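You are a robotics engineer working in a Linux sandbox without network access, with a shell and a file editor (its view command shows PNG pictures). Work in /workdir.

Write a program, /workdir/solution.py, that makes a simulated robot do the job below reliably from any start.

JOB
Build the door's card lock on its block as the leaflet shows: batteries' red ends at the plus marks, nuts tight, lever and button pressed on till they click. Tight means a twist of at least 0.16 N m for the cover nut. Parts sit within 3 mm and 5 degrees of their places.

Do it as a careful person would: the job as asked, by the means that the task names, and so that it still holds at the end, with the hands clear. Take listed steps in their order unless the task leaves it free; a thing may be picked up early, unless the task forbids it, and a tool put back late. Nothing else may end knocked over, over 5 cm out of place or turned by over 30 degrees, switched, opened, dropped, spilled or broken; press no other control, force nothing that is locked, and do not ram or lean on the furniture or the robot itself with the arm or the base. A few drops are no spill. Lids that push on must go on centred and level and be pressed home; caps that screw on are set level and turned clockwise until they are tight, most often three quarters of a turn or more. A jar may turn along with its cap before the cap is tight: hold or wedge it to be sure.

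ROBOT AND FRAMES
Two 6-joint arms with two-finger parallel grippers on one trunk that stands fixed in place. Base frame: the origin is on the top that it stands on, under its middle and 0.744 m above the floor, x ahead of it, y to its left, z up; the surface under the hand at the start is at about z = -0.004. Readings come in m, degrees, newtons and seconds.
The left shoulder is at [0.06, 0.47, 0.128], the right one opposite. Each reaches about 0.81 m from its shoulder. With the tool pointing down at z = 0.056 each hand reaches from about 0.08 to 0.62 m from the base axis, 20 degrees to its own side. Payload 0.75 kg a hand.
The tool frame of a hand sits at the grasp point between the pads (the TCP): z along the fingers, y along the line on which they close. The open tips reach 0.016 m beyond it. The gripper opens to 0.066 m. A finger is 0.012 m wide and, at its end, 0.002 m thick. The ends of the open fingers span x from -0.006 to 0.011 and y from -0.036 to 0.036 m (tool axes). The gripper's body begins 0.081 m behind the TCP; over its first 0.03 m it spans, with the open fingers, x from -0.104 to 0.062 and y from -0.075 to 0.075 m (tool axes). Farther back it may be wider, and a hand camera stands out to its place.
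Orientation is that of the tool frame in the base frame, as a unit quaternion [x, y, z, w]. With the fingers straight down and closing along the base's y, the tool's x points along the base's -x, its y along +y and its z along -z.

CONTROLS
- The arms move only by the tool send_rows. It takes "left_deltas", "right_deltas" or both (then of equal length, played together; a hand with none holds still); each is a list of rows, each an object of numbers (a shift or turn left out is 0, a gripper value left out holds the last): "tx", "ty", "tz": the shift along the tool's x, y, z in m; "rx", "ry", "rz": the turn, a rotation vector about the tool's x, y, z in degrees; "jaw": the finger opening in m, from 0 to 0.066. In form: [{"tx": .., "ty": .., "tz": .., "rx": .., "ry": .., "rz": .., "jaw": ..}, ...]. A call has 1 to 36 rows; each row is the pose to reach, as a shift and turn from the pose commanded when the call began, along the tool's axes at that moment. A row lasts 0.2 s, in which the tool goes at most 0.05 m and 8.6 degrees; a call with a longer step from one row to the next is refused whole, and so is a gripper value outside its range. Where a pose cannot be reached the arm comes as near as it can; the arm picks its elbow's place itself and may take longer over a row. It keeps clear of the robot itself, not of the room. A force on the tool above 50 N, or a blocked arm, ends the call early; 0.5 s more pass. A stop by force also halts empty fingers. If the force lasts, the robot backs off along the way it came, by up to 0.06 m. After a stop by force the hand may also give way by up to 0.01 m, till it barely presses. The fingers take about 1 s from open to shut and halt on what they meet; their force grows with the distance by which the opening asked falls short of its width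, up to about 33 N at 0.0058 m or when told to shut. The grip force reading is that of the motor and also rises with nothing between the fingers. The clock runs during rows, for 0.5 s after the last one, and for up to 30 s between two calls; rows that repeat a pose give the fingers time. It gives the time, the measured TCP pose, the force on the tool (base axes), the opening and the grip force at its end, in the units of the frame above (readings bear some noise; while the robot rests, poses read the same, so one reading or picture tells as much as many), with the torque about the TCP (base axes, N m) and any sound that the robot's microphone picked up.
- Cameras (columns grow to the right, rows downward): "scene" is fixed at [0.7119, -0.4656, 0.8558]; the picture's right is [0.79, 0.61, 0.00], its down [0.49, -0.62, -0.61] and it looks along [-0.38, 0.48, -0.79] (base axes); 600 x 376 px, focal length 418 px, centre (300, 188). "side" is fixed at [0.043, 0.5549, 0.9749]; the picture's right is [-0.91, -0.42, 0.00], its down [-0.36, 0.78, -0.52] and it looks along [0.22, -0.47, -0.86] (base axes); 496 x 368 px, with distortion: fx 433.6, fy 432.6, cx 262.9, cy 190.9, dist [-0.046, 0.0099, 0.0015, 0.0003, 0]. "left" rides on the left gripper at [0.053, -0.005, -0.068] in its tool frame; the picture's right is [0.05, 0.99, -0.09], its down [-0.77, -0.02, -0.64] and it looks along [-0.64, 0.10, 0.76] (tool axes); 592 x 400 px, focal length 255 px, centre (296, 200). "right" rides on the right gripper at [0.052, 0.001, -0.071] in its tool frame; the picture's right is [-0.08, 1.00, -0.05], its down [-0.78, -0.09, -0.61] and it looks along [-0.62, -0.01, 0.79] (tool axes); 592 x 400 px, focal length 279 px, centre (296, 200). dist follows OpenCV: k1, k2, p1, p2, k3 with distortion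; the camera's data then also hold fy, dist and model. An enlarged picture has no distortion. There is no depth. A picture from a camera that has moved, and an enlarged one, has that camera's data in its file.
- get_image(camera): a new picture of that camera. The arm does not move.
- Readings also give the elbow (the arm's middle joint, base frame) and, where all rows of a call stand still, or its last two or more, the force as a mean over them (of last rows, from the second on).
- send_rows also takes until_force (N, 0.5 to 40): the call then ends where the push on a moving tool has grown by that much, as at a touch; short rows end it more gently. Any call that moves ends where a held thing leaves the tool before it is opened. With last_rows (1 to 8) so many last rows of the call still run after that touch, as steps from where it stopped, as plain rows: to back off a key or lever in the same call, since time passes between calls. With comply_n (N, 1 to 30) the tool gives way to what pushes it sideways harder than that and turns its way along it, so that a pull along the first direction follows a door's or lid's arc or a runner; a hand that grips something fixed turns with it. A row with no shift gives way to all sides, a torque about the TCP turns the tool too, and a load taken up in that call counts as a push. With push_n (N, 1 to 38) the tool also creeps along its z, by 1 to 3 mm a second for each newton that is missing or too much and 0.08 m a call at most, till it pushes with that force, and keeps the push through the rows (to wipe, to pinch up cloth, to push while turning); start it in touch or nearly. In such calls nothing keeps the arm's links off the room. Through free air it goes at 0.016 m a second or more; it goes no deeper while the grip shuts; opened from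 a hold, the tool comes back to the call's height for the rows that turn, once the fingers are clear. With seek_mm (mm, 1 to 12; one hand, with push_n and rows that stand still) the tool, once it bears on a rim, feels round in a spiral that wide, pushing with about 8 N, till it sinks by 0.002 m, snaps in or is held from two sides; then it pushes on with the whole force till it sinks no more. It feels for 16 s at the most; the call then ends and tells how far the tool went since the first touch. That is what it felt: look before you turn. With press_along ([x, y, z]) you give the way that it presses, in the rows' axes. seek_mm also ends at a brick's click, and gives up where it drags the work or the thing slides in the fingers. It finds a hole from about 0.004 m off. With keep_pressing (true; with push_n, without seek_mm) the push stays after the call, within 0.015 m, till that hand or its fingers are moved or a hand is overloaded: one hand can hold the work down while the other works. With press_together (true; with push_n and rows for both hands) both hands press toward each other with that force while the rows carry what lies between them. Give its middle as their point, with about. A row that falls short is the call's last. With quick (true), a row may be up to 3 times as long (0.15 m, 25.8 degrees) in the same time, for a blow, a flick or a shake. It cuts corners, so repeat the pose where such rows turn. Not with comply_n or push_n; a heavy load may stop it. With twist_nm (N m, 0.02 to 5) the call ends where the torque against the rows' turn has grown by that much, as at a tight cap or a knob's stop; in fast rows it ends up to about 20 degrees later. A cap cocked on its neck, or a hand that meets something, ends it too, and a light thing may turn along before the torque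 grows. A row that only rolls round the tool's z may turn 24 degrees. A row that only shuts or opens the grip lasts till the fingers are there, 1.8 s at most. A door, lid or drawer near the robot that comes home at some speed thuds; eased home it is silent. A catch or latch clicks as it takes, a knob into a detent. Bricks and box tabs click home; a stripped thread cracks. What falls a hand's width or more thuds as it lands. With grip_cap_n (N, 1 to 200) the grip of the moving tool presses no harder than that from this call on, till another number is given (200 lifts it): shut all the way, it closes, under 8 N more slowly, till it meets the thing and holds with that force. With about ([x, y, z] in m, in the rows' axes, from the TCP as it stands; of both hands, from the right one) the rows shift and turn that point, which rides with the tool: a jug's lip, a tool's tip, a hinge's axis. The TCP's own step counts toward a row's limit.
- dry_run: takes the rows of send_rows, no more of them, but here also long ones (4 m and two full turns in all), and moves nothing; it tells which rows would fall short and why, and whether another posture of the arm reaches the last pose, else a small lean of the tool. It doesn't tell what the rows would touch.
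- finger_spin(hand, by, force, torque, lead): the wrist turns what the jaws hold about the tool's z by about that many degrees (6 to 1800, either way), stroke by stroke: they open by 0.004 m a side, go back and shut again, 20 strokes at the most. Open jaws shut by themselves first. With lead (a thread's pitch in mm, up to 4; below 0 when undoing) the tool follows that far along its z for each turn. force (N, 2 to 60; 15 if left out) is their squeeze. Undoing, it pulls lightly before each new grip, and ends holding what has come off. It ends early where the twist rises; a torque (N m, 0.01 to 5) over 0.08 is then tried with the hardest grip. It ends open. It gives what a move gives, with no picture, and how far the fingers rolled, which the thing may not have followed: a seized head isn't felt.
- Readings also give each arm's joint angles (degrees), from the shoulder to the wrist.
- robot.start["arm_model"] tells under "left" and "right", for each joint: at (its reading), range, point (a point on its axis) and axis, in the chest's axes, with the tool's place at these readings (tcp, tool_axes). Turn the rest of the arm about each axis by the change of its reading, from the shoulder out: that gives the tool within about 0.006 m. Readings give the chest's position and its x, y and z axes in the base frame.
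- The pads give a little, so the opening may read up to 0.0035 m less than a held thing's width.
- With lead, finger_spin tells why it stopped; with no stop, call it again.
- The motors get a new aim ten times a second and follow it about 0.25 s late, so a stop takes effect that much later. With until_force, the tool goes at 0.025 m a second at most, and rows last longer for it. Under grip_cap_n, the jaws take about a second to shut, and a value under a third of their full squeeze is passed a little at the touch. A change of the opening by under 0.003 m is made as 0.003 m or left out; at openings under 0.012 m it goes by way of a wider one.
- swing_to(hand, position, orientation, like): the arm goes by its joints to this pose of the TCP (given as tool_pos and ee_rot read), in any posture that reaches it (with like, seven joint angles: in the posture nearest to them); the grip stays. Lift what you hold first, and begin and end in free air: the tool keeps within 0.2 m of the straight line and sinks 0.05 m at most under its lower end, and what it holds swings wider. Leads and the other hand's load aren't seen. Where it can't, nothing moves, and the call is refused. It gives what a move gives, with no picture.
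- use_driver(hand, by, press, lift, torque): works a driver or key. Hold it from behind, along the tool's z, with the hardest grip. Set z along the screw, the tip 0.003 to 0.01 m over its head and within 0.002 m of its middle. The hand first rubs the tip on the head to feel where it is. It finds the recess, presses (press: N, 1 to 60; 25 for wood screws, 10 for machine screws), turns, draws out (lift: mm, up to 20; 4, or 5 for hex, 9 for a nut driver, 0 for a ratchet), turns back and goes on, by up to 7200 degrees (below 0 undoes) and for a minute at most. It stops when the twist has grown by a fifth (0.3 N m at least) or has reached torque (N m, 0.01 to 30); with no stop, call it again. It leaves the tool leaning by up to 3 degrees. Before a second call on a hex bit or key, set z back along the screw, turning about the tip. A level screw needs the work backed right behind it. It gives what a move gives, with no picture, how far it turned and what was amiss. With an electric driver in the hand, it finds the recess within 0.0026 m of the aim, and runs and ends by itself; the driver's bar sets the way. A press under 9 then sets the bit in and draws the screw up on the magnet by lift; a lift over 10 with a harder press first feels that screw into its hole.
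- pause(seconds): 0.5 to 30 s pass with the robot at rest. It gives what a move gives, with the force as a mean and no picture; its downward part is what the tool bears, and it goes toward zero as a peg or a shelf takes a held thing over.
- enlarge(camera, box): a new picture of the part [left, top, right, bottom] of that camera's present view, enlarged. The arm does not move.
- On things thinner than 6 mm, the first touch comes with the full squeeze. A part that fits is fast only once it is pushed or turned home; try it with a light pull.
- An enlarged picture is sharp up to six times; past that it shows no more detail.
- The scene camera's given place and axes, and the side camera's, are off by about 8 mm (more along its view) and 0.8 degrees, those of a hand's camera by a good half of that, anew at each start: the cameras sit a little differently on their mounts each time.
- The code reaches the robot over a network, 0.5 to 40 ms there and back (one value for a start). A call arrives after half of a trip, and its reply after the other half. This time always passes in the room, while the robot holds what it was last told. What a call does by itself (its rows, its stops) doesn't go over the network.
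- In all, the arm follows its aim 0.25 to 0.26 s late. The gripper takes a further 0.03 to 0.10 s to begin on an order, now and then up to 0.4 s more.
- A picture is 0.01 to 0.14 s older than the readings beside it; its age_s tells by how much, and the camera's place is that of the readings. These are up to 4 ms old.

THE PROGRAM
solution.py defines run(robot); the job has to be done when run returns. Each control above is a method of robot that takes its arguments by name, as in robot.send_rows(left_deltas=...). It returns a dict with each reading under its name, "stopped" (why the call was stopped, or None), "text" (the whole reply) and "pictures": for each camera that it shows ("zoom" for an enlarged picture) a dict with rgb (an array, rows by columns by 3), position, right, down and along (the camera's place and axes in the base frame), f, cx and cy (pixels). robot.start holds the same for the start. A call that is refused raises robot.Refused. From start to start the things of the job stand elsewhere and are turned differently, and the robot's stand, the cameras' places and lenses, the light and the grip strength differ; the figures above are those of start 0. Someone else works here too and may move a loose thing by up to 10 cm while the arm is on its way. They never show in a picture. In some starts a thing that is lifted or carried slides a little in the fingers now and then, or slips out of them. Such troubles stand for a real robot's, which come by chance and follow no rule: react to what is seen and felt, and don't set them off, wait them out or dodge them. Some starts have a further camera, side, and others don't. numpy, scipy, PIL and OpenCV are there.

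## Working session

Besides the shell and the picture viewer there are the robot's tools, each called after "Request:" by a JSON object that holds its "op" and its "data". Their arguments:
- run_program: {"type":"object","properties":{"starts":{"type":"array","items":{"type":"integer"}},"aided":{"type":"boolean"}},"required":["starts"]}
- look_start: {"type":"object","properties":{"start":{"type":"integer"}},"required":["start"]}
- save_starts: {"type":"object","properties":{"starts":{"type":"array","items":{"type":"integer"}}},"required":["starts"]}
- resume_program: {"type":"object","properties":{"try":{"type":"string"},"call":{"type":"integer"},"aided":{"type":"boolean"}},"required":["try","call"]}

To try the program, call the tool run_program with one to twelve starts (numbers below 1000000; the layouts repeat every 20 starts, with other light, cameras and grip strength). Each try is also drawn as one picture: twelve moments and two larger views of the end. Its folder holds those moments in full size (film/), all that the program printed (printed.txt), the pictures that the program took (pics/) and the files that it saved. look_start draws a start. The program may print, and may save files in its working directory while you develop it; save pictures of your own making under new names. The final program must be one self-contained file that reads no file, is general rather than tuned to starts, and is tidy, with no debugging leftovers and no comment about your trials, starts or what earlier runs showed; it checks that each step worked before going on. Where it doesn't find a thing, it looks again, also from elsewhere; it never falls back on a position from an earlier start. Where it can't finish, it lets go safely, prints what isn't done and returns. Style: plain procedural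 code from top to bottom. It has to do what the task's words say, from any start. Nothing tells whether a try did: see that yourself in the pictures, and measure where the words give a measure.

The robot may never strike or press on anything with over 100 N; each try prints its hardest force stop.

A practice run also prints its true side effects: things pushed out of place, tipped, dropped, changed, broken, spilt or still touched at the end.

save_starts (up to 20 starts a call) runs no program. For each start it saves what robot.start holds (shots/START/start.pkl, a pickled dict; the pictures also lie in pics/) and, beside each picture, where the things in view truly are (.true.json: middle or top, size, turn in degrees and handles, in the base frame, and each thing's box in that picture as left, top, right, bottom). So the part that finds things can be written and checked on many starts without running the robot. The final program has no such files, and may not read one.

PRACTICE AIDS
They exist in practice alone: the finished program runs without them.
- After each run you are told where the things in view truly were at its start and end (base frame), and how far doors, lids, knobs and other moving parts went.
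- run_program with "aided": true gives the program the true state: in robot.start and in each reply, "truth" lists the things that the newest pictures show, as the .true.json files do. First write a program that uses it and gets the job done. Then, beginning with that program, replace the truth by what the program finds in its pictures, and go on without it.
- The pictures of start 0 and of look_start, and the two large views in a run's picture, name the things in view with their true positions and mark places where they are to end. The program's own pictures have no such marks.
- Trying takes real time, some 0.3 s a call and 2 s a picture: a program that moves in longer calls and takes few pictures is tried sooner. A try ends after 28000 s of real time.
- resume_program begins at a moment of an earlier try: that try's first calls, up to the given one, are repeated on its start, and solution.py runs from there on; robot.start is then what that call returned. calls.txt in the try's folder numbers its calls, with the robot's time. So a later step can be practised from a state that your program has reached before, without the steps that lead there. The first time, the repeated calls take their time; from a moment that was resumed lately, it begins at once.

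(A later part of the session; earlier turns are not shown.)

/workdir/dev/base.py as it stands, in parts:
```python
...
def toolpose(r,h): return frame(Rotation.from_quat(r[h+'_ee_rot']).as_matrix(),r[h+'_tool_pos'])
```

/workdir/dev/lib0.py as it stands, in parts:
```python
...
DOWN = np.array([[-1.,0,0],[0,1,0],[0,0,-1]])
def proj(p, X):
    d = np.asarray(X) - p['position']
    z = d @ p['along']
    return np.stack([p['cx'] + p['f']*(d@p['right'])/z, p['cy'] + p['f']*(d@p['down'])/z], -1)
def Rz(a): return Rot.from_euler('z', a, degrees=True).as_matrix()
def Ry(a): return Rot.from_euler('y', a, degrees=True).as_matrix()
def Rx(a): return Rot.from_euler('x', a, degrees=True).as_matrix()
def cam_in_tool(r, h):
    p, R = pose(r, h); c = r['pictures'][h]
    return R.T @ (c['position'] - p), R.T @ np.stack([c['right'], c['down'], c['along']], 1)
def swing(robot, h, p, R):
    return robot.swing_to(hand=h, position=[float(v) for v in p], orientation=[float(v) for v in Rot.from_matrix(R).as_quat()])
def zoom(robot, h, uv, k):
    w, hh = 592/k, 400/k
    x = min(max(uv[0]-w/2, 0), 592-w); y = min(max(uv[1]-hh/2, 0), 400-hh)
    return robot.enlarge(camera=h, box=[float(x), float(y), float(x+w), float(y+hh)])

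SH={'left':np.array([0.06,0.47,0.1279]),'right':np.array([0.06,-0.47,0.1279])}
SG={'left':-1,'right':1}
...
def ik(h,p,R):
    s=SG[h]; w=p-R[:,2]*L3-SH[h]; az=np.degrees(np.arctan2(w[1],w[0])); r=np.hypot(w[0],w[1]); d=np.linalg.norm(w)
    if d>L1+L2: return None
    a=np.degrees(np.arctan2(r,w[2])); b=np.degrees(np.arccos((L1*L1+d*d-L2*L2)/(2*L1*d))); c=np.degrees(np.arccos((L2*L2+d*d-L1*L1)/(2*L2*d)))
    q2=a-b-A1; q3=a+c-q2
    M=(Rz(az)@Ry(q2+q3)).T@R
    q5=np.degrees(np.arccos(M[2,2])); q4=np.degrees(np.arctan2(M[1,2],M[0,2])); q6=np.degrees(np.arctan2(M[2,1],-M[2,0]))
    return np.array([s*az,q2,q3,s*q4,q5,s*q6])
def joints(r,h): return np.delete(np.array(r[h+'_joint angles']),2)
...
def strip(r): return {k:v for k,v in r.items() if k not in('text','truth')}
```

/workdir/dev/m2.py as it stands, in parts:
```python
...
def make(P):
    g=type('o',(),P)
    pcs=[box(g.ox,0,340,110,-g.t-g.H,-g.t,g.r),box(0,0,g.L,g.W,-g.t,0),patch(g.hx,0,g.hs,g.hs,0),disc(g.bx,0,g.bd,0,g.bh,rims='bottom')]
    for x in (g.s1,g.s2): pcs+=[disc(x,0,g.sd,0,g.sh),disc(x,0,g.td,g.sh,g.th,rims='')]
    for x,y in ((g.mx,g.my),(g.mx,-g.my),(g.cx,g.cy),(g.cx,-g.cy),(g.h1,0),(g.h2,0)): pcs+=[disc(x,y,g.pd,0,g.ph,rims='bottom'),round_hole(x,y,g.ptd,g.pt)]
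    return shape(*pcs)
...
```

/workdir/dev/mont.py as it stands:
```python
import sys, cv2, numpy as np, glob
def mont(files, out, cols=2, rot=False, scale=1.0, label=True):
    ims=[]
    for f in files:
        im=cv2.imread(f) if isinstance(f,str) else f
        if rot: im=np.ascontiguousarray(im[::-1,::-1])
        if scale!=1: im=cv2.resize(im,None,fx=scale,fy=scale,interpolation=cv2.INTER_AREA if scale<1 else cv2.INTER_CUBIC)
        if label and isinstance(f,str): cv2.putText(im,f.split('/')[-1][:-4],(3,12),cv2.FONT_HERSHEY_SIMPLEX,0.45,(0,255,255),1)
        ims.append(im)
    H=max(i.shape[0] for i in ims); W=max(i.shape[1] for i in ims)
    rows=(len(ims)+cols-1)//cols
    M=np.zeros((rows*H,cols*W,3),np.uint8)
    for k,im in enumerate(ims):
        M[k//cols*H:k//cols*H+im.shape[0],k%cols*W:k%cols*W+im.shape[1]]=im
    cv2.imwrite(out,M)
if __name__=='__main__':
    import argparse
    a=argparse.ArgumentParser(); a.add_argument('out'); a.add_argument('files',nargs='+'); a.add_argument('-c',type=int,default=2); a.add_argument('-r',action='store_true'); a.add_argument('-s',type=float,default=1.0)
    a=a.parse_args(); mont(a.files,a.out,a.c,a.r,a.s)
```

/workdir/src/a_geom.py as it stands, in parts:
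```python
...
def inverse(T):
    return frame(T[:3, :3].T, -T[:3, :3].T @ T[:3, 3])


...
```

View /workdir/v/a.png

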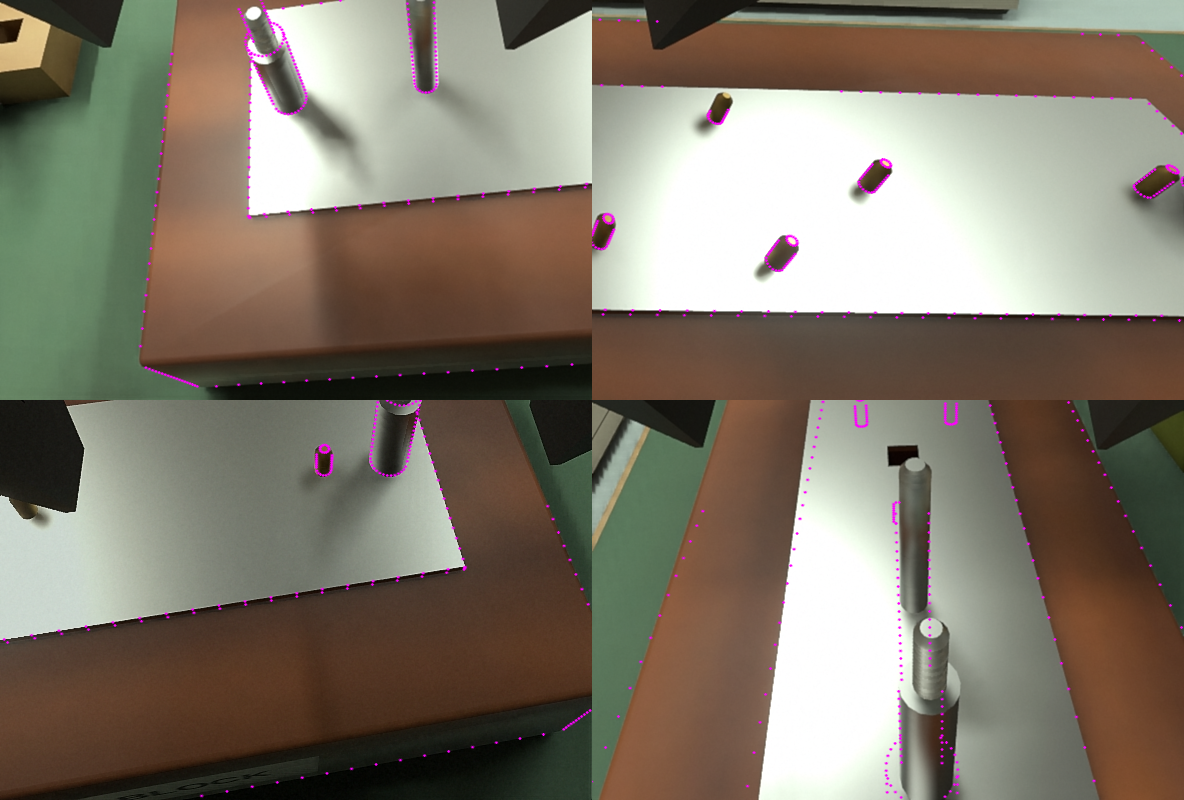

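```bash
cd /workdir; cat > dev/k1.py <<'E'
exec(open('/workdir/dev/base.py').read())
from lib0 import fk, ik, joints, SH, SG
from scipy.optimize import least_squares
P,views=pickle.load(open('dev/blockviews.pkl','rb'))
exec(open('dev/m2.py').read().split('\n',2)[2].split('body=make')[0]); body=make(P)
D=[]
for v in views:
    X,s,F=fit(v[0],body,v[1],v[2],reach=1*MM)
    if s>0.55: D.append((v[3],v[4],joints(v[5],v[4]),v[6],X,v[7],toolpose(v[5],v[4]),v[5]))
pickle.dump(D,open('dev/kin.pkl','wb'))
for st in (0,1,2):
  for h in ('left','right'):
    for grp in ((0,27),(27,54),(81,108),(108,135)):
        L=[d for d in D if d[0][0]==9 and d[0][1]==st and d[1]==h and grp[0]<=d[0][2]<grp[1]]
        if not L: continue
        G=np.array([gap(d[3],d[5]@inverse(d[4])) for d in L]); G[:,:3]*=1000; G[:,3:]=np.degrees(G[:,3:])
        print(st,h,len(L),L[0][2],G.mean(0),G.std(0))
for d in D:
    if d[0][0]==10:
        G=gap(d[3],d[5]@inverse(d[4])); print(d[0],d[1],d[2],G[:3]*1000,np.degrees(G[3:]))
print('ramp')
for d in D:
    if d[0][0]==11:
        Tt=d[5]@inverse(d[4])@inverse(d[3])@d[6]; G=gap(d[6],Tt); print(d[0][2],d[2],G[:3]*1000,np.degrees(G[3:]))
E
python3 dev/k1.py
```

```text
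0 left 12 [35.9 19.1 84.5 21.9 65.1 32.3] [-6.59 -0.57  2.13  4.44  0.61 -2.23] [0.84 0.58 0.47 0.07 0.21 0.25]
0 right 12 [47.5 35.1 56.2 11.1 77.5 48.5] [-2.51  0.35 -3.96 -1.87 -0.2  -0.75] [0.21 0.22 0.14 0.02 0.06 0.19]
0 right 12 [ 45.7  34.   56.1  19.3  77.  -47.6] [-0.87 -2.61 -2.68 -1.52  0.34 -0.83] [0.2  0.17 0.21 0.06 0.09 0.07]
1 left 12 [33.4 13.6 92.5 22.8 63.8 28.5] [ 5.2   0.31 -3.68  1.4   1.62  0.97] [0.23 0.16 0.14 0.04 0.09 0.07]
1 left 12 [ 37.3  17.9  82.2  24.2  64.5 -60.6] [ 1.37 -1.69 -3.43  0.89  1.07  1.3 ] [0.19 0.16 0.14 0.06 0.07 0.05]
1 right 10 [51.3 35.4 55.5 10.2 77.  52.3] [-3.65 -6.74 -0.99 -1.55 -0.76  3.5 ] [0.37 0.36 0.25 0.2  0.17 0.09]
1 right 12 [ 49.5  33.8  56.5  18.3  75.3 -44. ] [ 3.4  -9.92 -0.93 -1.54 -0.85  3.19] [0.38 0.16 0.21 0.13 0.09 0.03]
2 left 12 [46.2 31.6 65.2 18.4 68.3 45.1] [ 2.62 -5.77  4.56 -0.71  0.94  0.73] [0.3  0.3  0.35 0.03 0.09 0.06]
2 left 12 [ 48.8  35.9  53.1  18.5  70.6 -44.7] [-7.23  2.88 -0.49 -0.97  1.48  0.46] [0.3  0.31 0.56 0.06 0.09 0.05]
2 right 3 [39.7 17.7 84.2 13.3 68.5 38.5] [-0.56 -6.74 -9.99 -1.85 -1.77  4.45] [0.2  0.04 0.46 0.16 0.11 0.06]
2 right 12 [ 37.8  21.1  77.1  22.1  72.1 -58.6] [ 7.96  0.7  -5.78 -1.59 -0.89  4.49] [0.29 0.24 0.27 0.16 0.15 0.05]
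(10, 0, 0) right [50.7 36.7 54.7  0.  89.2 50.9] [-1.91  0.96 -2.83] [-1.71 -0.74 -1.1 ]
(10, 0, 1) right [55.7 38.3 54.2 -3.2 72.3 57.3] [-1.87  1.4  -3.45] [-1.64 -0.64 -1.23]
(10, 0, 2) right [ 43.5  29.   72.1  19.6  65.  -52.4] [-1.7  -2.35 -2.79] [-1.53  0.24 -0.58]
(10, 0, 5) left [43.2 20.9 81.4  0.  78.9 42.9] [-5.02 -2.76  2.85] [ 4.6  -0.37 -1.53]
(10, 0, 6) left [48.6 21.3 82.1 -1.4 60.4 50.5] [-7.58 -0.31 -0.69] [ 4.3  -0.49 -1.77]
ramp
1 [44.2 18.7 86.   0.3 62.6 44.8] [-7.2   1.16 -0.21] [ 4.48 -0.27 -1.82]
3 [44.5 18.7 86.   0.1 62.2 45. ] [-7.03  1.27 -0.27] [ 4.43 -0.26 -1.85]
5 [44.7 18.7 86.   0.2 62.2 44.8] [-7.28  1.65 -0.2 ] [ 4.47 -0.32 -1.81]
7 [45.1 18.7 85.9  0.3 62.2 44.7] [-7.13  1.79 -0.12] [ 4.42 -0.37 -1.83]
9 [45.1 18.7 86.   0.3 62.2 44.6] [-7.19  1.76 -0.11] [ 4.43 -0.37 -1.82]
11 [44.9 18.7 86.   0.4 62.2 44.5] [-7.38  1.67 -0.19] [ 4.46 -0.34 -1.83]
13 [44.4 18.7 86.   0.4 62.2 44.5] [-7.34  1.36 -0.24] [ 4.47 -0.26 -1.83]
15 [44.4 18.7 86.   0.  62.2 44.9] [-7.24  1.44 -0.13] [ 4.43 -0.25 -1.86]
17 [44.3 19.  85.9  0.1 62.5 44.8] [-7.22  1.14  0.02] [ 4.43 -0.28 -1.84]
19 [44.2 19.1 85.9  0.1 62.4 44.7] [-7.22  1.29 -0.2 ] [ 4.44 -0.23 -1.85]
21 [44.2 19.4 85.9  0.1 62.4 45.1] [-7.17  1.16  0.14] [ 4.45 -0.31 -1.86]
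23 [44.2 19.8 85.9  0.1 62.4 45. ] [-6.86  1.12  0.28] [ 4.43 -0.2  -1.89]
25 [44.2 20.1 85.9  0.1 62.6 45. ] [-6.5   0.97  0.6 ] [ 4.37  0.17 -1.9 ]
27 [44.2 20.3 85.9  0.1 62.3 45. ] [-6.36  1.32  0.3 ] [ 4.38  0.17 -1.95]
29 [44.2 20.6 85.9  0.1 62.6 45. ] [-6.46  1.3   0.46] [ 4.36  0.15 -1.95]
31 [44.2 20.6 85.9  0.1 62.8 45. ] [-6.32  1.36  0.43] [ 4.36  0.2  -1.96]
33 [44.2 20.6 85.7  0.1 62.8 45. ] [-6.48  1.25  0.33] [ 4.34  0.25 -1.95]
35 [44.2 20.6 85.7  0.3 62.6 44.9] [-6.62  1.3   0.22] [ 4.38  0.27 -1.95]
37 [44.2 20.6 85.7  0.2 62.5 44.9] [-6.56  1.41  0.36] [ 4.37  0.28 -1.91]
39 [44.2 20.6 85.6  0.1 62.5 44.9] [-6.63  1.39  0.26] [ 4.37  0.25 -1.91]
41 [44.2 20.6 85.6  0.1 62.5 44.9] [-6.56  1.29  0.27] [ 4.39  0.27 -1.9 ]
43 [44.2 20.3 85.6  0.1 62.5 44.9] [-6.86  1.01 -0.04] [ 4.42 -0.1  -1.9 ]
45 [44.2 20.  85.8  0.1 62.3 44.9] [-6.97  1.4  -0.23] [ 4.41 -0.13 -1.9 ]
47 [44.2 20.  86.2  0.2 62.5 44.8] [-6.63  1.22  0.04] [ 4.36  0.24 -1.91]
49 [44.2 20.  86.4  0.2 62.3 44.8] [-6.58  1.49 -0.  ] [ 4.36  0.29 -1.94]
51 [44.2 20.  86.6  0.  62.4 44.8] [-6.65  1.34  0.35] [ 4.36  0.15 -1.95]
53 [44.2 20.  86.8  0.  62.4 44.8] [-6.63  1.36  0.44] [ 4.38 -0.01 -1.98]
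55 [44.2 20.  86.9  0.  62.3 44.8] [-6.62  1.34  0.46] [ 4.38 -0.   -1.98]
57 [44.2 20.  86.9  0.3 62.6 44.6] [-6.62  1.42  0.27] [ 4.39 -0.08 -1.98]
59 [44.2 20.  86.6  0.3 62.5 44.6] [-6.52  1.28  0.27] [ 4.36  0.13 -1.98]
61 [44.2 20.  86.3  0.3 62.6 44.6] [-6.57  1.31  0.09] [ 4.32  0.32 -1.94]
63 [44.2 20.  86.1  0.1 62.2 45.2] [-6.63  1.02 -0.05] [ 4.38  0.06 -1.92]
65 [44.2 20.  86.1  0.4 62.2 45.2] [-6.68  1.37  0.16] [ 4.37  0.15 -1.95]
67 [44.2 20.  86.1  0.4 62.2 45.2] [-6.66  1.38  0.16] [ 4.36  0.17 -1.95]
69 [44.2 20.  86.1  0.7 62.2 45.1] [-6.9   1.18  0.11] [ 4.36  0.18 -1.96]
71 [44.2 20.  86.1  1.  62.2 45.1] [-6.45  1.3  -0.02] [ 4.34  0.27 -1.99]
73 [44.2 20.  86.1  1.  62.2 45.1] [-6.43  1.3  -0.02] [ 4.34  0.29 -1.98]
75 [44.1 20.  86.1  1.1 62.2 45. ] [-6.57  1.26  0.  ] [ 4.35  0.24 -1.97]
77 [44.1 20.  86.1  0.5 62.2 45. ] [-6.74  1.09  0.03] [ 4.41  0.12 -1.93]
79 [44.1 20.  86.1  0.5 62.2 45. ] [-6.75  1.    0.04] [ 4.41  0.1  -1.92]
81 [44.1 20.  85.9  0.3 62.6 45. ] [-6.95  1.41  0.12] [ 4.41 -0.12 -1.92]
83 [44.1 20.  85.9  0.2 62.7 45. ] [-6.9   0.93  0.07] [ 4.4  -0.11 -1.89]
85 [44.1 20.  85.9  0.  63.3 45. ] [-6.79  1.05  0.17] [ 4.44 -0.11 -1.89]
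87 [44.1 20.  85.9  0.  63.3 45.1] [-6.7   1.06  0.18] [ 4.41 -0.07 -1.91]
89 [44.1 20.  85.9  0.  63.3 45.1] [-6.73  1.05  0.18] [ 4.41 -0.11 -1.91]
91 [44.1 20.  85.9  0.3 63.3 45.1] [-6.74  1.26  0.11] [ 4.38 -0.07 -1.91]
93 [44.1 19.9 85.9  0.3 62.5 45.1] [-6.98  1.11  0.13] [ 4.4  -0.13 -1.91]
95 [44.1 19.9 85.9  0.3 62.5 45.1] [-6.97  1.12  0.13] [ 4.41 -0.13 -1.91]
97 [44.1 19.9 85.9  0.3 62.5 45.1] [-6.97  1.12  0.13] [ 4.41 -0.13 -1.91]
99 [44.1 19.9 85.9  0.1 62.2 45.6] [-7.19  0.96  0.  ] [ 4.45 -0.24 -1.89]
101 [44.1 19.9 85.9  0.1 62.2 45.6] [-7.17  0.96  0.  ] [ 4.45 -0.22 -1.89]
103 [44.1 19.9 85.9  0.2 62.3 45.9] [-7.03  0.87  0.02] [ 4.44 -0.2  -1.88]
105 [44.1 19.9 85.9  0.  62.3 46. ] [-7.06  0.88  0.05] [ 4.44 -0.19 -1.88]
107 [44.1 19.9 85.9  0.  62.3 45.8] [-6.88  0.91 -0.19] [ 4.44 -0.24 -1.89]
109 [44.1 19.9 85.9  0.  62.3 45.8] [-6.87  0.9  -0.2 ] [ 4.44 -0.25 -1.89]
111 [44.1 19.9 85.9  0.  62.3 45.6] [-7.06  1.13 -0.12] [ 4.43 -0.22 -1.9 ]
```

```bash
cd /workdir
cat dev/lib0.py > solution.py; cat >> solution.py <<'E'
def ok(h,p,R):
    q=ik(h,p+[0,0,0.01],R)
    return q is not None and -100<q[1]<65 and 20<q[2]<170 and abs(q[3])<100 and 10<q[4]<120 and abs(q[5])<170
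def run(robot):
    r0=robot.start; rng=np.random.default_rng(1)
    C = {h: cam_in_tool(r0, h) for h in ('left','right')}
    T={t['name']:t for t in r0['truth']}; B=np.array(T['lock block']['centre'])
    park = {'left': np.array([0.22,0.38,0.25]), 'right': np.array([0.22,-0.38,0.25])}
    F=[];K=[];V=[]
    def get(h): return robot.get_image(camera=h)['pictures'][h]
    def aim(h,X,R,dist,v=-0.35):
        cp,cR=C[h]; ray=cR@np.array([0,v,1.]); ray/=np.linalg.norm(ray)
        return X-R@(cp+ray*dist)
    def go(h,p,R):
        try: swing(robot,h,p+[0,0,0.008],R)
        except robot.Refused as e: print('refused',p); return None
        return robot.pause(seconds=0.5)
    for h,o,sg in (('left','right',1),('right','left',-1)):
        swing(robot,o,park[o],DOWN); swing(robot,h,np.array([0.25,0.33*sg,0.2]),DOWN)
        for jaw in (0.066,0.05,0.035,0.02,0.008,0.0,0.066):
            r=robot.send_rows(**{h+'_deltas':[{'jaw':jaw}]*3}); p=get(h)
            F.append((h,strip(r),[p,zoom(robot,h,(296,200),2)['pictures']['zoom']]))
        n=0
        while n<14:
            p=np.array([rng.uniform(0.18,0.42),B[1]+sg*rng.uniform(0.0,0.36),rng.uniform(0.17,0.28)])
            d=B-p; R=Rz(np.degrees(np.arctan2(d[1],d[0]))+rng.uniform(-60,60))@Rx(rng.uniform(-15,15))@Ry(rng.uniform(-25,25))@DOWN
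            cp,cR=C[h]; x=(R@cR).T@(B-p-R@cp)
            if not ok(h,p,R) or abs(x[0]/x[2])>0.6 or not -0.6<x[1]/x[2]<-0.2: continue
            r=go(h,p,R)
            if r: K.append((h,strip(r),[get(h)])); n+=1
        seen=set()
        tg=[(t['name'],np.array(t['centre']),3.5 if max(t['size'])<0.06 else 2.2,t) for t in r0['truth'] if t['name'] not in ('lock block','lock cover')]
        for nm,xs in (('lock block',(-0.12,-0.05,0.02,0.12)),('lock cover',(-0.11,0,0.11))):
            t=T[nm]; tg+=[(nm+str(x),np.array([*t['centre'][:2],t['foot_top_z'][0]+0.045])+Rz(t['yaw'])@[x,0,0],3.0,t) for x in xs]
        for nm,X,k,t in tg:
            if (X[1]>0)!=(sg>0) or nm in seen: continue
            seen.add(nm); n=0
            for trial in range(200):
                R=Rz(-60*sg+rng.uniform(-110,110)+60*sg*(X[0]>0.42))@Ry(rng.uniform(-30,25))@DOWN
                p=aim(h,X,R,0.16+0.03*(nm=='square spindle'))
                if not ok(h,p,R) or p[2]<0.125 or p[0]>0.46 or p[0]<0.16: continue
                r=go(h,p,R)
                if not r: continue
                pic=get(h); V.append((nm,t,h,strip(r),[pic,zoom(robot,h,proj(pic,X),k)['pictures']['zoom']])); n+=1
                if n==3: break
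    pickle.dump((r0,F,K,V),open('cal.pkl','wb'))
E
```

```text
(no output)
```

Request:
{"op": "run_program", "data": {"starts": [2,8,13,6], "aided": true}}

```text
start 2: the program ran to its end; ended at 167 s after 226 calls; force stops 0; side effects: none; picture: runs/011_start2/film.png
truly, at the start (base frame, m): square spindle middle [0.431, 0.189, 0.038], turned -87.0 degrees; spring cassette middle [0.281, 0.296, 0.01], turned -85.0 degrees; clutch wheel middle [0.314, 0.163, 0.01], turned 20.0 degrees; bolt bush middle [0.364, 0.32, 0.01], turned -162.0 degrees; lock motor middle [0.291, 0.226, 0.014], turned -49.0 degrees; reader circuit middle [0.475, 0.291, 0.012], turned -127.0 degrees; battery holder middle [0.458, -0.395, 0.011], turned -132.0 degrees; lock battery middle [0.224, -0.371, 0.011], turned -169.0 degrees; lock battery middle [0.37, -0.332, 0.011], turned 3.0 degrees; lock battery middle [0.259, -0.241, 0.011], turned 20.0 degrees; lock cover middle [0.255, -0.065, 0.025], turned 94.0 degrees; cover nut middle [0.288, -0.302, 0.012], turned 133.0 degrees; cover nut middle [0.342, -0.408, 0.012], turned -128.0 degrees; bolt button middle [0.373, -0.39, 0.015], turned 91.0 degrees; lock lever middle [0.19, 0.175, 0.016], turned 31.0 degrees; lock block middle [0.4, -0.054, 0.046], turned -86.0 degrees
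truly, at the end (base frame, m): square spindle middle [0.431, 0.189, 0.038], turned -87.0 degrees; spring cassette middle [0.281, 0.296, 0.01], turned -85.0 degrees; clutch wheel middle [0.314, 0.163, 0.01], turned 20.0 degrees; bolt bush middle [0.364, 0.32, 0.01], turned -162.0 degrees; lock motor middle [0.291, 0.226, 0.014], turned -49.0 degrees; reader circuit middle [0.475, 0.291, 0.012], turned -127.0 degrees; battery holder middle [0.458, -0.395, 0.011], turned -132.0 degrees; lock battery middle [0.224, -0.371, 0.011], turned -169.0 degrees; lock battery middle [0.37, -0.332, 0.011], turned 3.0 degrees; lock battery middle [0.259, -0.241, 0.011], turned 20.0 degrees; lock cover middle [0.255, -0.065, 0.025], turned 94.0 degrees; cover nut middle [0.288, -0.302, 0.012], turned 133.0 degrees; cover nut middle [0.342, -0.408, 0.012], turned -128.0 degrees; bolt button middle [0.373, -0.39, 0.015], turned 91.0 degrees; lock lever middle [0.19, 0.175, 0.016], turned 31.0 degrees; door lock work board middle [0.34, -0.058, 0.009], turned -86.0 degrees

start 8: the program ran to its end; ended at 172 s after 226 calls; force stops 0; side effects: none; picture: runs/011_start8/film.png
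truly, at the start (base frame, m): square spindle middle [0.452, 0.278, 0.038], turned -93.0 degrees; spring cassette middle [0.496, 0.417, 0.01], turned -135.0 degrees; clutch wheel middle [0.276, 0.306, 0.01], turned 127.0 degrees; bolt bush middle [0.182, 0.243, 0.01], turned -139.0 degrees; lock motor middle [0.177, 0.183, 0.014], turned -111.0 degrees; reader circuit middle [0.408, 0.379, 0.012], turned -123.0 degrees; battery holder middle [0.393, -0.294, 0.011], turned -117.0 degrees; lock battery middle [0.474, -0.269, 0.011], turned -104.0 degrees; lock battery middle [0.206, -0.153, 0.011], turned 49.0 degrees; lock battery middle [0.403, -0.2, 0.011], turned -69.0 degrees; lock cover middle [0.26, 0.036, 0.025], turned 86.0 degrees; cover nut middle [0.296, -0.219, 0.012], turned -41.0 degrees; cover nut middle [0.299, -0.279, 0.012], turned 153.0 degrees; bolt button middle [0.309, -0.371, 0.004], turned 34.0 degrees; lock lever middle [0.229, 0.313, 0.022], turned 177.0 degrees; lock block middle [0.391, 0.041, 0.046], turned -93.0 degrees
truly, at the end (base frame, m): square spindle middle [0.452, 0.278, 0.038], turned -93.0 degrees; spring cassette middle [0.496, 0.417, 0.01], turned -135.0 degrees; clutch wheel middle [0.276, 0.306, 0.01], turned 127.0 degrees; bolt bush middle [0.182, 0.243, 0.01], turned -139.0 degrees; lock motor middle [0.177, 0.183, 0.014], turned -111.0 degrees; reader circuit middle [0.408, 0.379, 0.012], turned -123.0 degrees; battery holder middle [0.393, -0.294, 0.011], turned -117.0 degrees; lock battery middle [0.474, -0.269, 0.011], turned -104.0 degrees; lock battery middle [0.206, -0.153, 0.011], turned 49.0 degrees; lock battery middle [0.403, -0.2, 0.011], turned -69.0 degrees; lock cover middle [0.26, 0.036, 0.025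], turned 86.0 degrees; cover nut middle [0.296, -0.219, 0.012], turned -41.0 degrees; cover nut middle [0.299, -0.279, 0.012], turned 153.0 degrees; bolt button middle [0.309, -0.371, 0.004], turned 34.0 degrees; lock lever middle [0.229, 0.313, 0.022], turned 177.0 degrees; door lock work board middle [0.331, 0.044, 0.009], turned -93.0 degrees

start 13: the program ran to its end; ended at 177 s after 226 calls; force stops 0; side effects: none; picture: runs/011_start13/film.png
truly, at the start (base frame, m): square spindle middle [0.501, 0.265, 0.043], turned -168.0 degrees; spring cassette middle [0.273, 0.42, 0.015], turned 1.0 degrees; clutch wheel middle [0.453, 0.289, 0.015], turned 86.0 degrees; bolt bush middle [0.483, 0.404, 0.016], turned -114.0 degrees; lock motor middle [0.547, 0.274, 0.02], turned 100.0 degrees; reader circuit middle [0.348, 0.428, 0.018], turned 21.0 degrees; battery holder middle [0.432, -0.335, 0.017], turned -163.0 degrees; lock battery middle [0.334, -0.215, 0.016], turned -173.0 degrees; lock battery middle [0.193, -0.134, 0.016], turned 170.0 degrees; lock battery middle [0.241, -0.183, 0.016], turned 85.0 degrees; lock cover middle [0.23, 0.044, 0.03], turned -100.0 degrees; cover nut middle [0.254, -0.241, 0.018], turned -90.0 degrees; cover nut middle [0.285, -0.275, 0.018], turned -106.0 degrees; bolt button middle [0.337, -0.32, 0.021], turned 169.0 degrees; lock lever middle [0.262, 0.331, 0.022], turned 96.0 degrees; lock block middle [0.424, 0.032, 0.052], turned -97.0 degrees
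truly, at the end (base frame, m): square spindle middle [0.501, 0.265, 0.043], turned -168.0 degrees; spring cassette middle [0.273, 0.42, 0.015], turned 1.0 degrees; clutch wheel middle [0.453, 0.289, 0.015], turned 86.0 degrees; bolt bush middle [0.483, 0.404, 0.016], turned -114.0 degrees; lock motor middle [0.547, 0.274, 0.02], turned 100.0 degrees; reader circuit middle [0.348, 0.428, 0.018], turned 21.0 degrees; battery holder middle [0.432, -0.335, 0.017], turned -163.0 degrees; lock battery middle [0.334, -0.215, 0.016], turned -173.0 degrees; lock battery middle [0.193, -0.134, 0.016], turned 170.0 degrees; lock battery middle [0.241, -0.183, 0.016], turned 85.0 degrees; lock cover middle [0.23, 0.044, 0.03], turned -100.0 degrees; cover nut middle [0.254, -0.241, 0.018], turned -90.0 degrees; cover nut middle [0.285, -0.275, 0.018], turned -106.0 degrees; bolt button middle [0.337, -0.32, 0.021], turned 169.0 degrees; lock lever middle [0.262, 0.331, 0.022], turned 96.0 degrees; door lock work board middle [0.364, 0.039, 0.015], turned -97.0 degrees

start 6: the program ran to its end; ended at 179 s after 226 calls; force stops 0; side effects: none; picture: runs/011_start6/film.png
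truly, at the start (base frame, m): square spindle middle [0.424, 0.245, 0.042], turned -22.0 degrees; spring cassette middle [0.488, 0.381, 0.014], turned -26.0 degrees; clutch wheel middle [0.15, 0.048, 0.014], turned -68.0 degrees; bolt bush middle [0.411, 0.391, 0.015], turned -125.0 degrees; lock motor middle [0.267, 0.221, 0.019], turned 160.0 degrees; reader circuit middle [0.323, 0.359, 0.017], turned -38.0 degrees; battery holder middle [0.352, -0.418, 0.01], turned -31.0 degrees; lock battery middle [0.129, -0.179, 0.015], turned 122.0 degrees; lock battery middle [0.481, -0.342, 0.004], turned 21.0 degrees; lock battery middle [0.281, -0.265, 0.015], turned 146.0 degrees; lock cover middle [0.213, 0.019, 0.029], turned 86.0 degrees; cover nut middle [0.188, -0.226, 0.017], turned -101.0 degrees; cover nut middle [0.135, -0.304, 0.017], turned -46.0 degrees; bolt button middle [0.233, -0.398, 0.01], turned -15.0 degrees; lock lever middle [0.185, 0.314, 0.021], turned 60.0 degrees; lock block middle [0.358, 0.009, 0.051], turned -94.0 degrees
truly, at the end (base frame, m): square spindle middle [0.424, 0.245, 0.042], turned -22.0 degrees; spring cassette middle [0.488, 0.381, 0.014], turned -26.0 degrees; clutch wheel middle [0.15, 0.048, 0.014], turned -68.0 degrees; bolt bush middle [0.411, 0.391, 0.015], turned -125.0 degrees; lock motor middle [0.267, 0.221, 0.019], turned 160.0 degrees; reader circuit middle [0.323, 0.359, 0.017], turned -38.0 degrees; battery holder middle [0.352, -0.418, 0.01], turned -31.0 degrees; lock battery middle [0.129, -0.179, 0.015], turned 122.0 degrees; lock battery middle [0.481, -0.342, 0.004], turned 21.0 degrees; lock battery middle [0.281, -0.265, 0.015], turned 146.0 degrees; lock cover middle [0.213, 0.019, 0.029],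 turned 86.0 degrees; cover nut middle [0.188, -0.226, 0.017], turned -101.0 degrees; cover nut middle [0.135, -0.304, 0.017], turned -46.0 degrees; bolt button middle [0.233, -0.398, 0.01], turned -15.0 degrees; lock lever middle [0.185, 0.314, 0.021], turned 60.0 degrees; door lock work board middle [0.298, 0.013, 0.014], turned -94.0 degrees
```

```bash
cd /workdir; ls runs; du -sh runs; df -h . | tail -1
```

```text
002_start0
003_start0
004_start0
005_start0
006_start0
007_start0
008_start0
008_start1
008_start2
009_start0
009_start1
009_start2
010_start0
011_start13
011_start2
011_start6
011_start8
837M	runs
/dev/vda        252G  3.0G   79G   4% /
```

```bash
cd /workdir && ls . src dev runs && cat src/a_geom.py src/b_shape.py
```

```text
.:
dev
pics
runs
shots
solution.py
src
start0
v

dev:
X0.pkl
base.py
blockviews.pkl
ident.py
ident2.py
ident3.py
k1.py
kin.pkl
lib0.py
m1.py
m2.py
mont.py

runs:
002_start0
003_start0
004_start0
005_start0
006_start0
007_start0
008_start0
008_start1
008_start2
009_start0
009_start1
009_start2
010_start0
011_start13
011_start2
011_start6
011_start8

src:
a_geom.py
b_shape.py
c_fit.py
"""Builds the card lock on its block, step by step as the leaflet shows."""
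import cv2
import numpy as np
from scipy.spatial.transform import Rotation

MM = 0.001
EX, EY, EZ = np.eye(3)


# ---------------------------------------------------------------- geometry

def unit(v):
    return v / np.maximum(np.linalg.norm(v, axis=-1, keepdims=True), 1e-12)


def turn(axis, degrees):
    """The pose that turns by so many degrees about an axis through the origin."""
    T = np.eye(4)
    T[:3, :3] = cv2.Rodrigues(unit(np.asarray(axis, float)) * np.radians(degrees))[0]
    return T


def shift(x, y=None, z=None):
    T = np.eye(4)
    T[:3, 3] = x if y is None else (x, y, z)
    return T


def frame(rotation, position):
    T = np.eye(4)
    T[:3, :3], T[:3, 3] = rotation, position
    return T


def inverse(T):
    return frame(T[:3, :3].T, -T[:3, :3].T @ T[:3, 3])


def carry(T, points):
    return np.asarray(points) @ T[:3, :3].T + T[:3, 3]


def nudge(T, step):
    """T shifted by step[:3] and turned about its own origin by step[3:] (radians), both in the outer frame."""
    return frame(cv2.Rodrigues(np.asarray(step[3:], float))[0] @ T[:3, :3], T[:3, 3] + step[:3])


def gap(A, B):
    """The step that nudges pose A to pose B."""
    return np.r_[B[:3, 3] - A[:3, 3], Rotation.from_matrix(B[:3, :3] @ A[:3, :3].T).as_rotvec()]


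def angle(a, b):
    return np.degrees(np.arccos(np.clip(unit(a) @ unit(b), -1, 1)))


def heading(v):
    return np.degrees(np.arctan2(v[1], v[0]))


def wrap(degrees, period=360):
    return (degrees + period / 2) % period - period / 2


def lean(a, b):
    """The smallest turn that takes direction a to direction b."""
    axis = np.cross(a, b)
    return turn(axis if np.linalg.norm(axis) > 1e-9 else np.cross(a, [0.6, 0.8, 0.01]), angle(a, b))


# ---------------------------------------------------------------- shapes
# A shape is a list of pieces.  A piece has edge samples, each a row of: point, direction, the normals of the two
# faces that meet there, radius of rounding, length.  A solid piece also has the planes that bound it.  Sizes in mm.

def edge_rows(points, along, normal_a, normal_b, radius, length):
    rows = np.zeros((len(points), 14))
    rows[:, 0:3], rows[:, 3:6], rows[:, 6:9], rows[:, 9:12] = np.asarray(points) * MM, along, normal_a, normal_b
    rows[:, 12], rows[:, 13] = radius * MM, length * MM
    return rows


def line(a, b, normal_a, normal_b, radius=0.0):
    a, b = np.asarray(a, float), np.asarray(b, float)
    length = np.linalg.norm(b - a)
    n = int(np.clip(3.2 * np.sqrt(np.round(length)), 2, 60))
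    points = a + np.outer((np.arange(n) + 0.7) / (n + 0.4), b - a)
    return edge_rows(points, unit(b - a), normal_a, normal_b, radius, length / n)


def rim(corners, z, face=EZ, radius=0.0, flat=False):
    """The edges round a face, corners given anticlockwise; flat for a print or a hole on the face."""
    rows = []
    for a, b in zip(corners, np.roll(corners, -1, 0)):
        out = unit(np.array([b[1] - a[1], a[0] - b[0], 0.0]))
        rows.append(line((*a, z), (*b, z), face, face if flat else out, radius))
    return np.vstack(rows)


def ring(x, y, size, z, face=EZ, radius=0.0, flat=False):
    n = int(10 * np.sqrt(np.round(size + 2 * radius)))
    a = np.arange(n) * 2 * np.pi / n
    out = np.c_[np.cos(a), np.sin(a), 0 * a]
    return edge_rows(out * size / 2 + (x, y, z), np.cross(EZ, out), face, face if flat else out, radius, np.pi * size / n)


def rectangle(x, y, length, width):
    return np.array([[1, -1], [1, 1], [-1, 1], [-1, -1]]) * (length / 2, width / 2) + (x, y)


def prism_planes(normals, reach, z0, z1):
    sides = np.c_[normals, np.zeros(len(normals)), np.asarray(reach) * MM]
    return np.vstack([sides, [0, 0, 1, z1 * MM], [0, 0, -1, -z0 * MM]])


def box(x, y, length, width, z0, z1, radius=0.0):
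    corners = rectangle(x, y, length - 2 * radius, width - 2 * radius)
    sides = np.array([-EY, EX, EY, -EX, -EY])
    rows = [rim(corners, z1 - radius, EZ, radius), rim(corners, z0 + radius, -EZ, radius)]
    rows += [line((*c, z0 + radius), (*c, z1 - radius), sides[i], sides[i + 1], radius) for i, c in enumerate(corners)]
    reach = sides[:4, :2] @ (x, y) + np.array([width, length, width, length]) / 2
    return {'edges': np.vstack(rows), 'planes': prism_planes(sides[:4, :2], reach, z0, z1), 'slack': 0.3 + 0.6 * radius}


def disc(x, y, size, z0, z1, radius=0.0, rims='top bottom'):
    rows = [line((x, y, z0 + radius), (x, y, z1 - radius), 0, 0, side * size / 2) for side in (1, -1)]
    if 'top' in rims:
        rows.append(ring(x, y, size - 2 * radius, z1 - radius, EZ, radius))
    if 'bottom' in rims:
        rows.append(ring(x, y, size - 2 * radius, z0 + radius, -EZ, radius))
    a = np.arange(12) * np.pi / 6
    sides = np.c_[np.cos(a), np.sin(a)]
    return {'edges': np.vstack(rows), 'planes': prism_planes(sides, sides @ (x, y) + size * 0.483, z0, z1),
            'slack': 0.2 + 0.6 * radius}


def mark(edges):
    return {'edges': edges}


def round_hole(x, y, size, z, face=EZ):
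    return mark(ring(x, y, size, z, face, flat=True))


def patch(x, y, length, width, z, face=EZ):
    return mark(rim(rectangle(x, y, length, width), z, face, flat=True))


def moved(piece, T):
    edges = piece['edges'].copy()
    edges[:, :12] = (edges[:, :12].reshape(-1, 3) @ T[:3, :3].T).reshape(-1, 12)
    edges[:, :3] += T[:3, 3]
    piece = dict(piece, edges=edges)
    if 'planes' in piece:
        normals = piece['planes'][:, :3] @ T[:3, :3].T
        piece['planes'] = np.c_[normals, piece['planes'][:, 3] + normals @ T[:3, 3]]
    return piece


def shape(*pieces):
    solids = [p for p in pieces if 'planes' in p]
    planes = np.tile([0, 0, 0, 1.0], (len(solids), max([len(p['planes']) for p in solids], default=1), 1))
    for i, p in enumerate(solids):
        planes[i, :len(p['planes'])] = p['planes'] - (0, 0, 0, p['slack'] * MM)
    return {'edges': np.vstack([p['edges'] for p in pieces]), 'planes': planes, 'pieces': pieces}


def hidden(points, eye, body, margin=0.0):
    """Which points the body hides from the eye, all in the body's frame."""
    normals, reach = body['planes'][..., :3], body['planes'][..., 3] + margin
    at_eye = (normals @ eye - reach)[..., None]
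    at_point = normals @ points.T - reach[..., None]
    cross = at_eye / (at_eye - at_point + 1e-15)
    enter = np.where(at_eye > 0, np.where(at_point > 0, 2, cross), 0).max(1)
    leave = np.where((at_eye <= 0) & (at_point > 0), cross, 1).min(1)
    return (enter < leave).any(0)


def outline(body, eye):
    """The body's edges as seen from the eye: points, directions and which samples show."""
    rows = body['edges']
    points, along, normal_a, normal_b, radius = rows[:, 0:3], rows[:, 3:6], rows[:, 6:9], rows[:, 9:12], rows[:, 12]
    sight = eye - points
    sight -= along * (sight * along).sum(1, keepdims=True)
    far = np.maximum(np.linalg.norm(sight, axis=1), 1e-6)
    sight /= far[:, None]
    facing_a, facing_b = (normal_a * sight).sum(1), (normal_b * sight).sum(1)
    out = np.cross(along, sight)
    out *= np.where((out * (normal_a + normal_b)).sum(1) < 0, -1, 1)[:, None]
    rod = ~normal_a.any(1)
    shows = np.where(radius == 0, np.maximum(facing_a, facing_b) > 0.03, rod | (facing_a * facing_b < 0))
    points = points + out * radius[:, None] + sight * (radius ** 2 / far)[:, None]
    shows[shows] = ~hidden(points[shows], eye, body)
    return points, along, shows
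```

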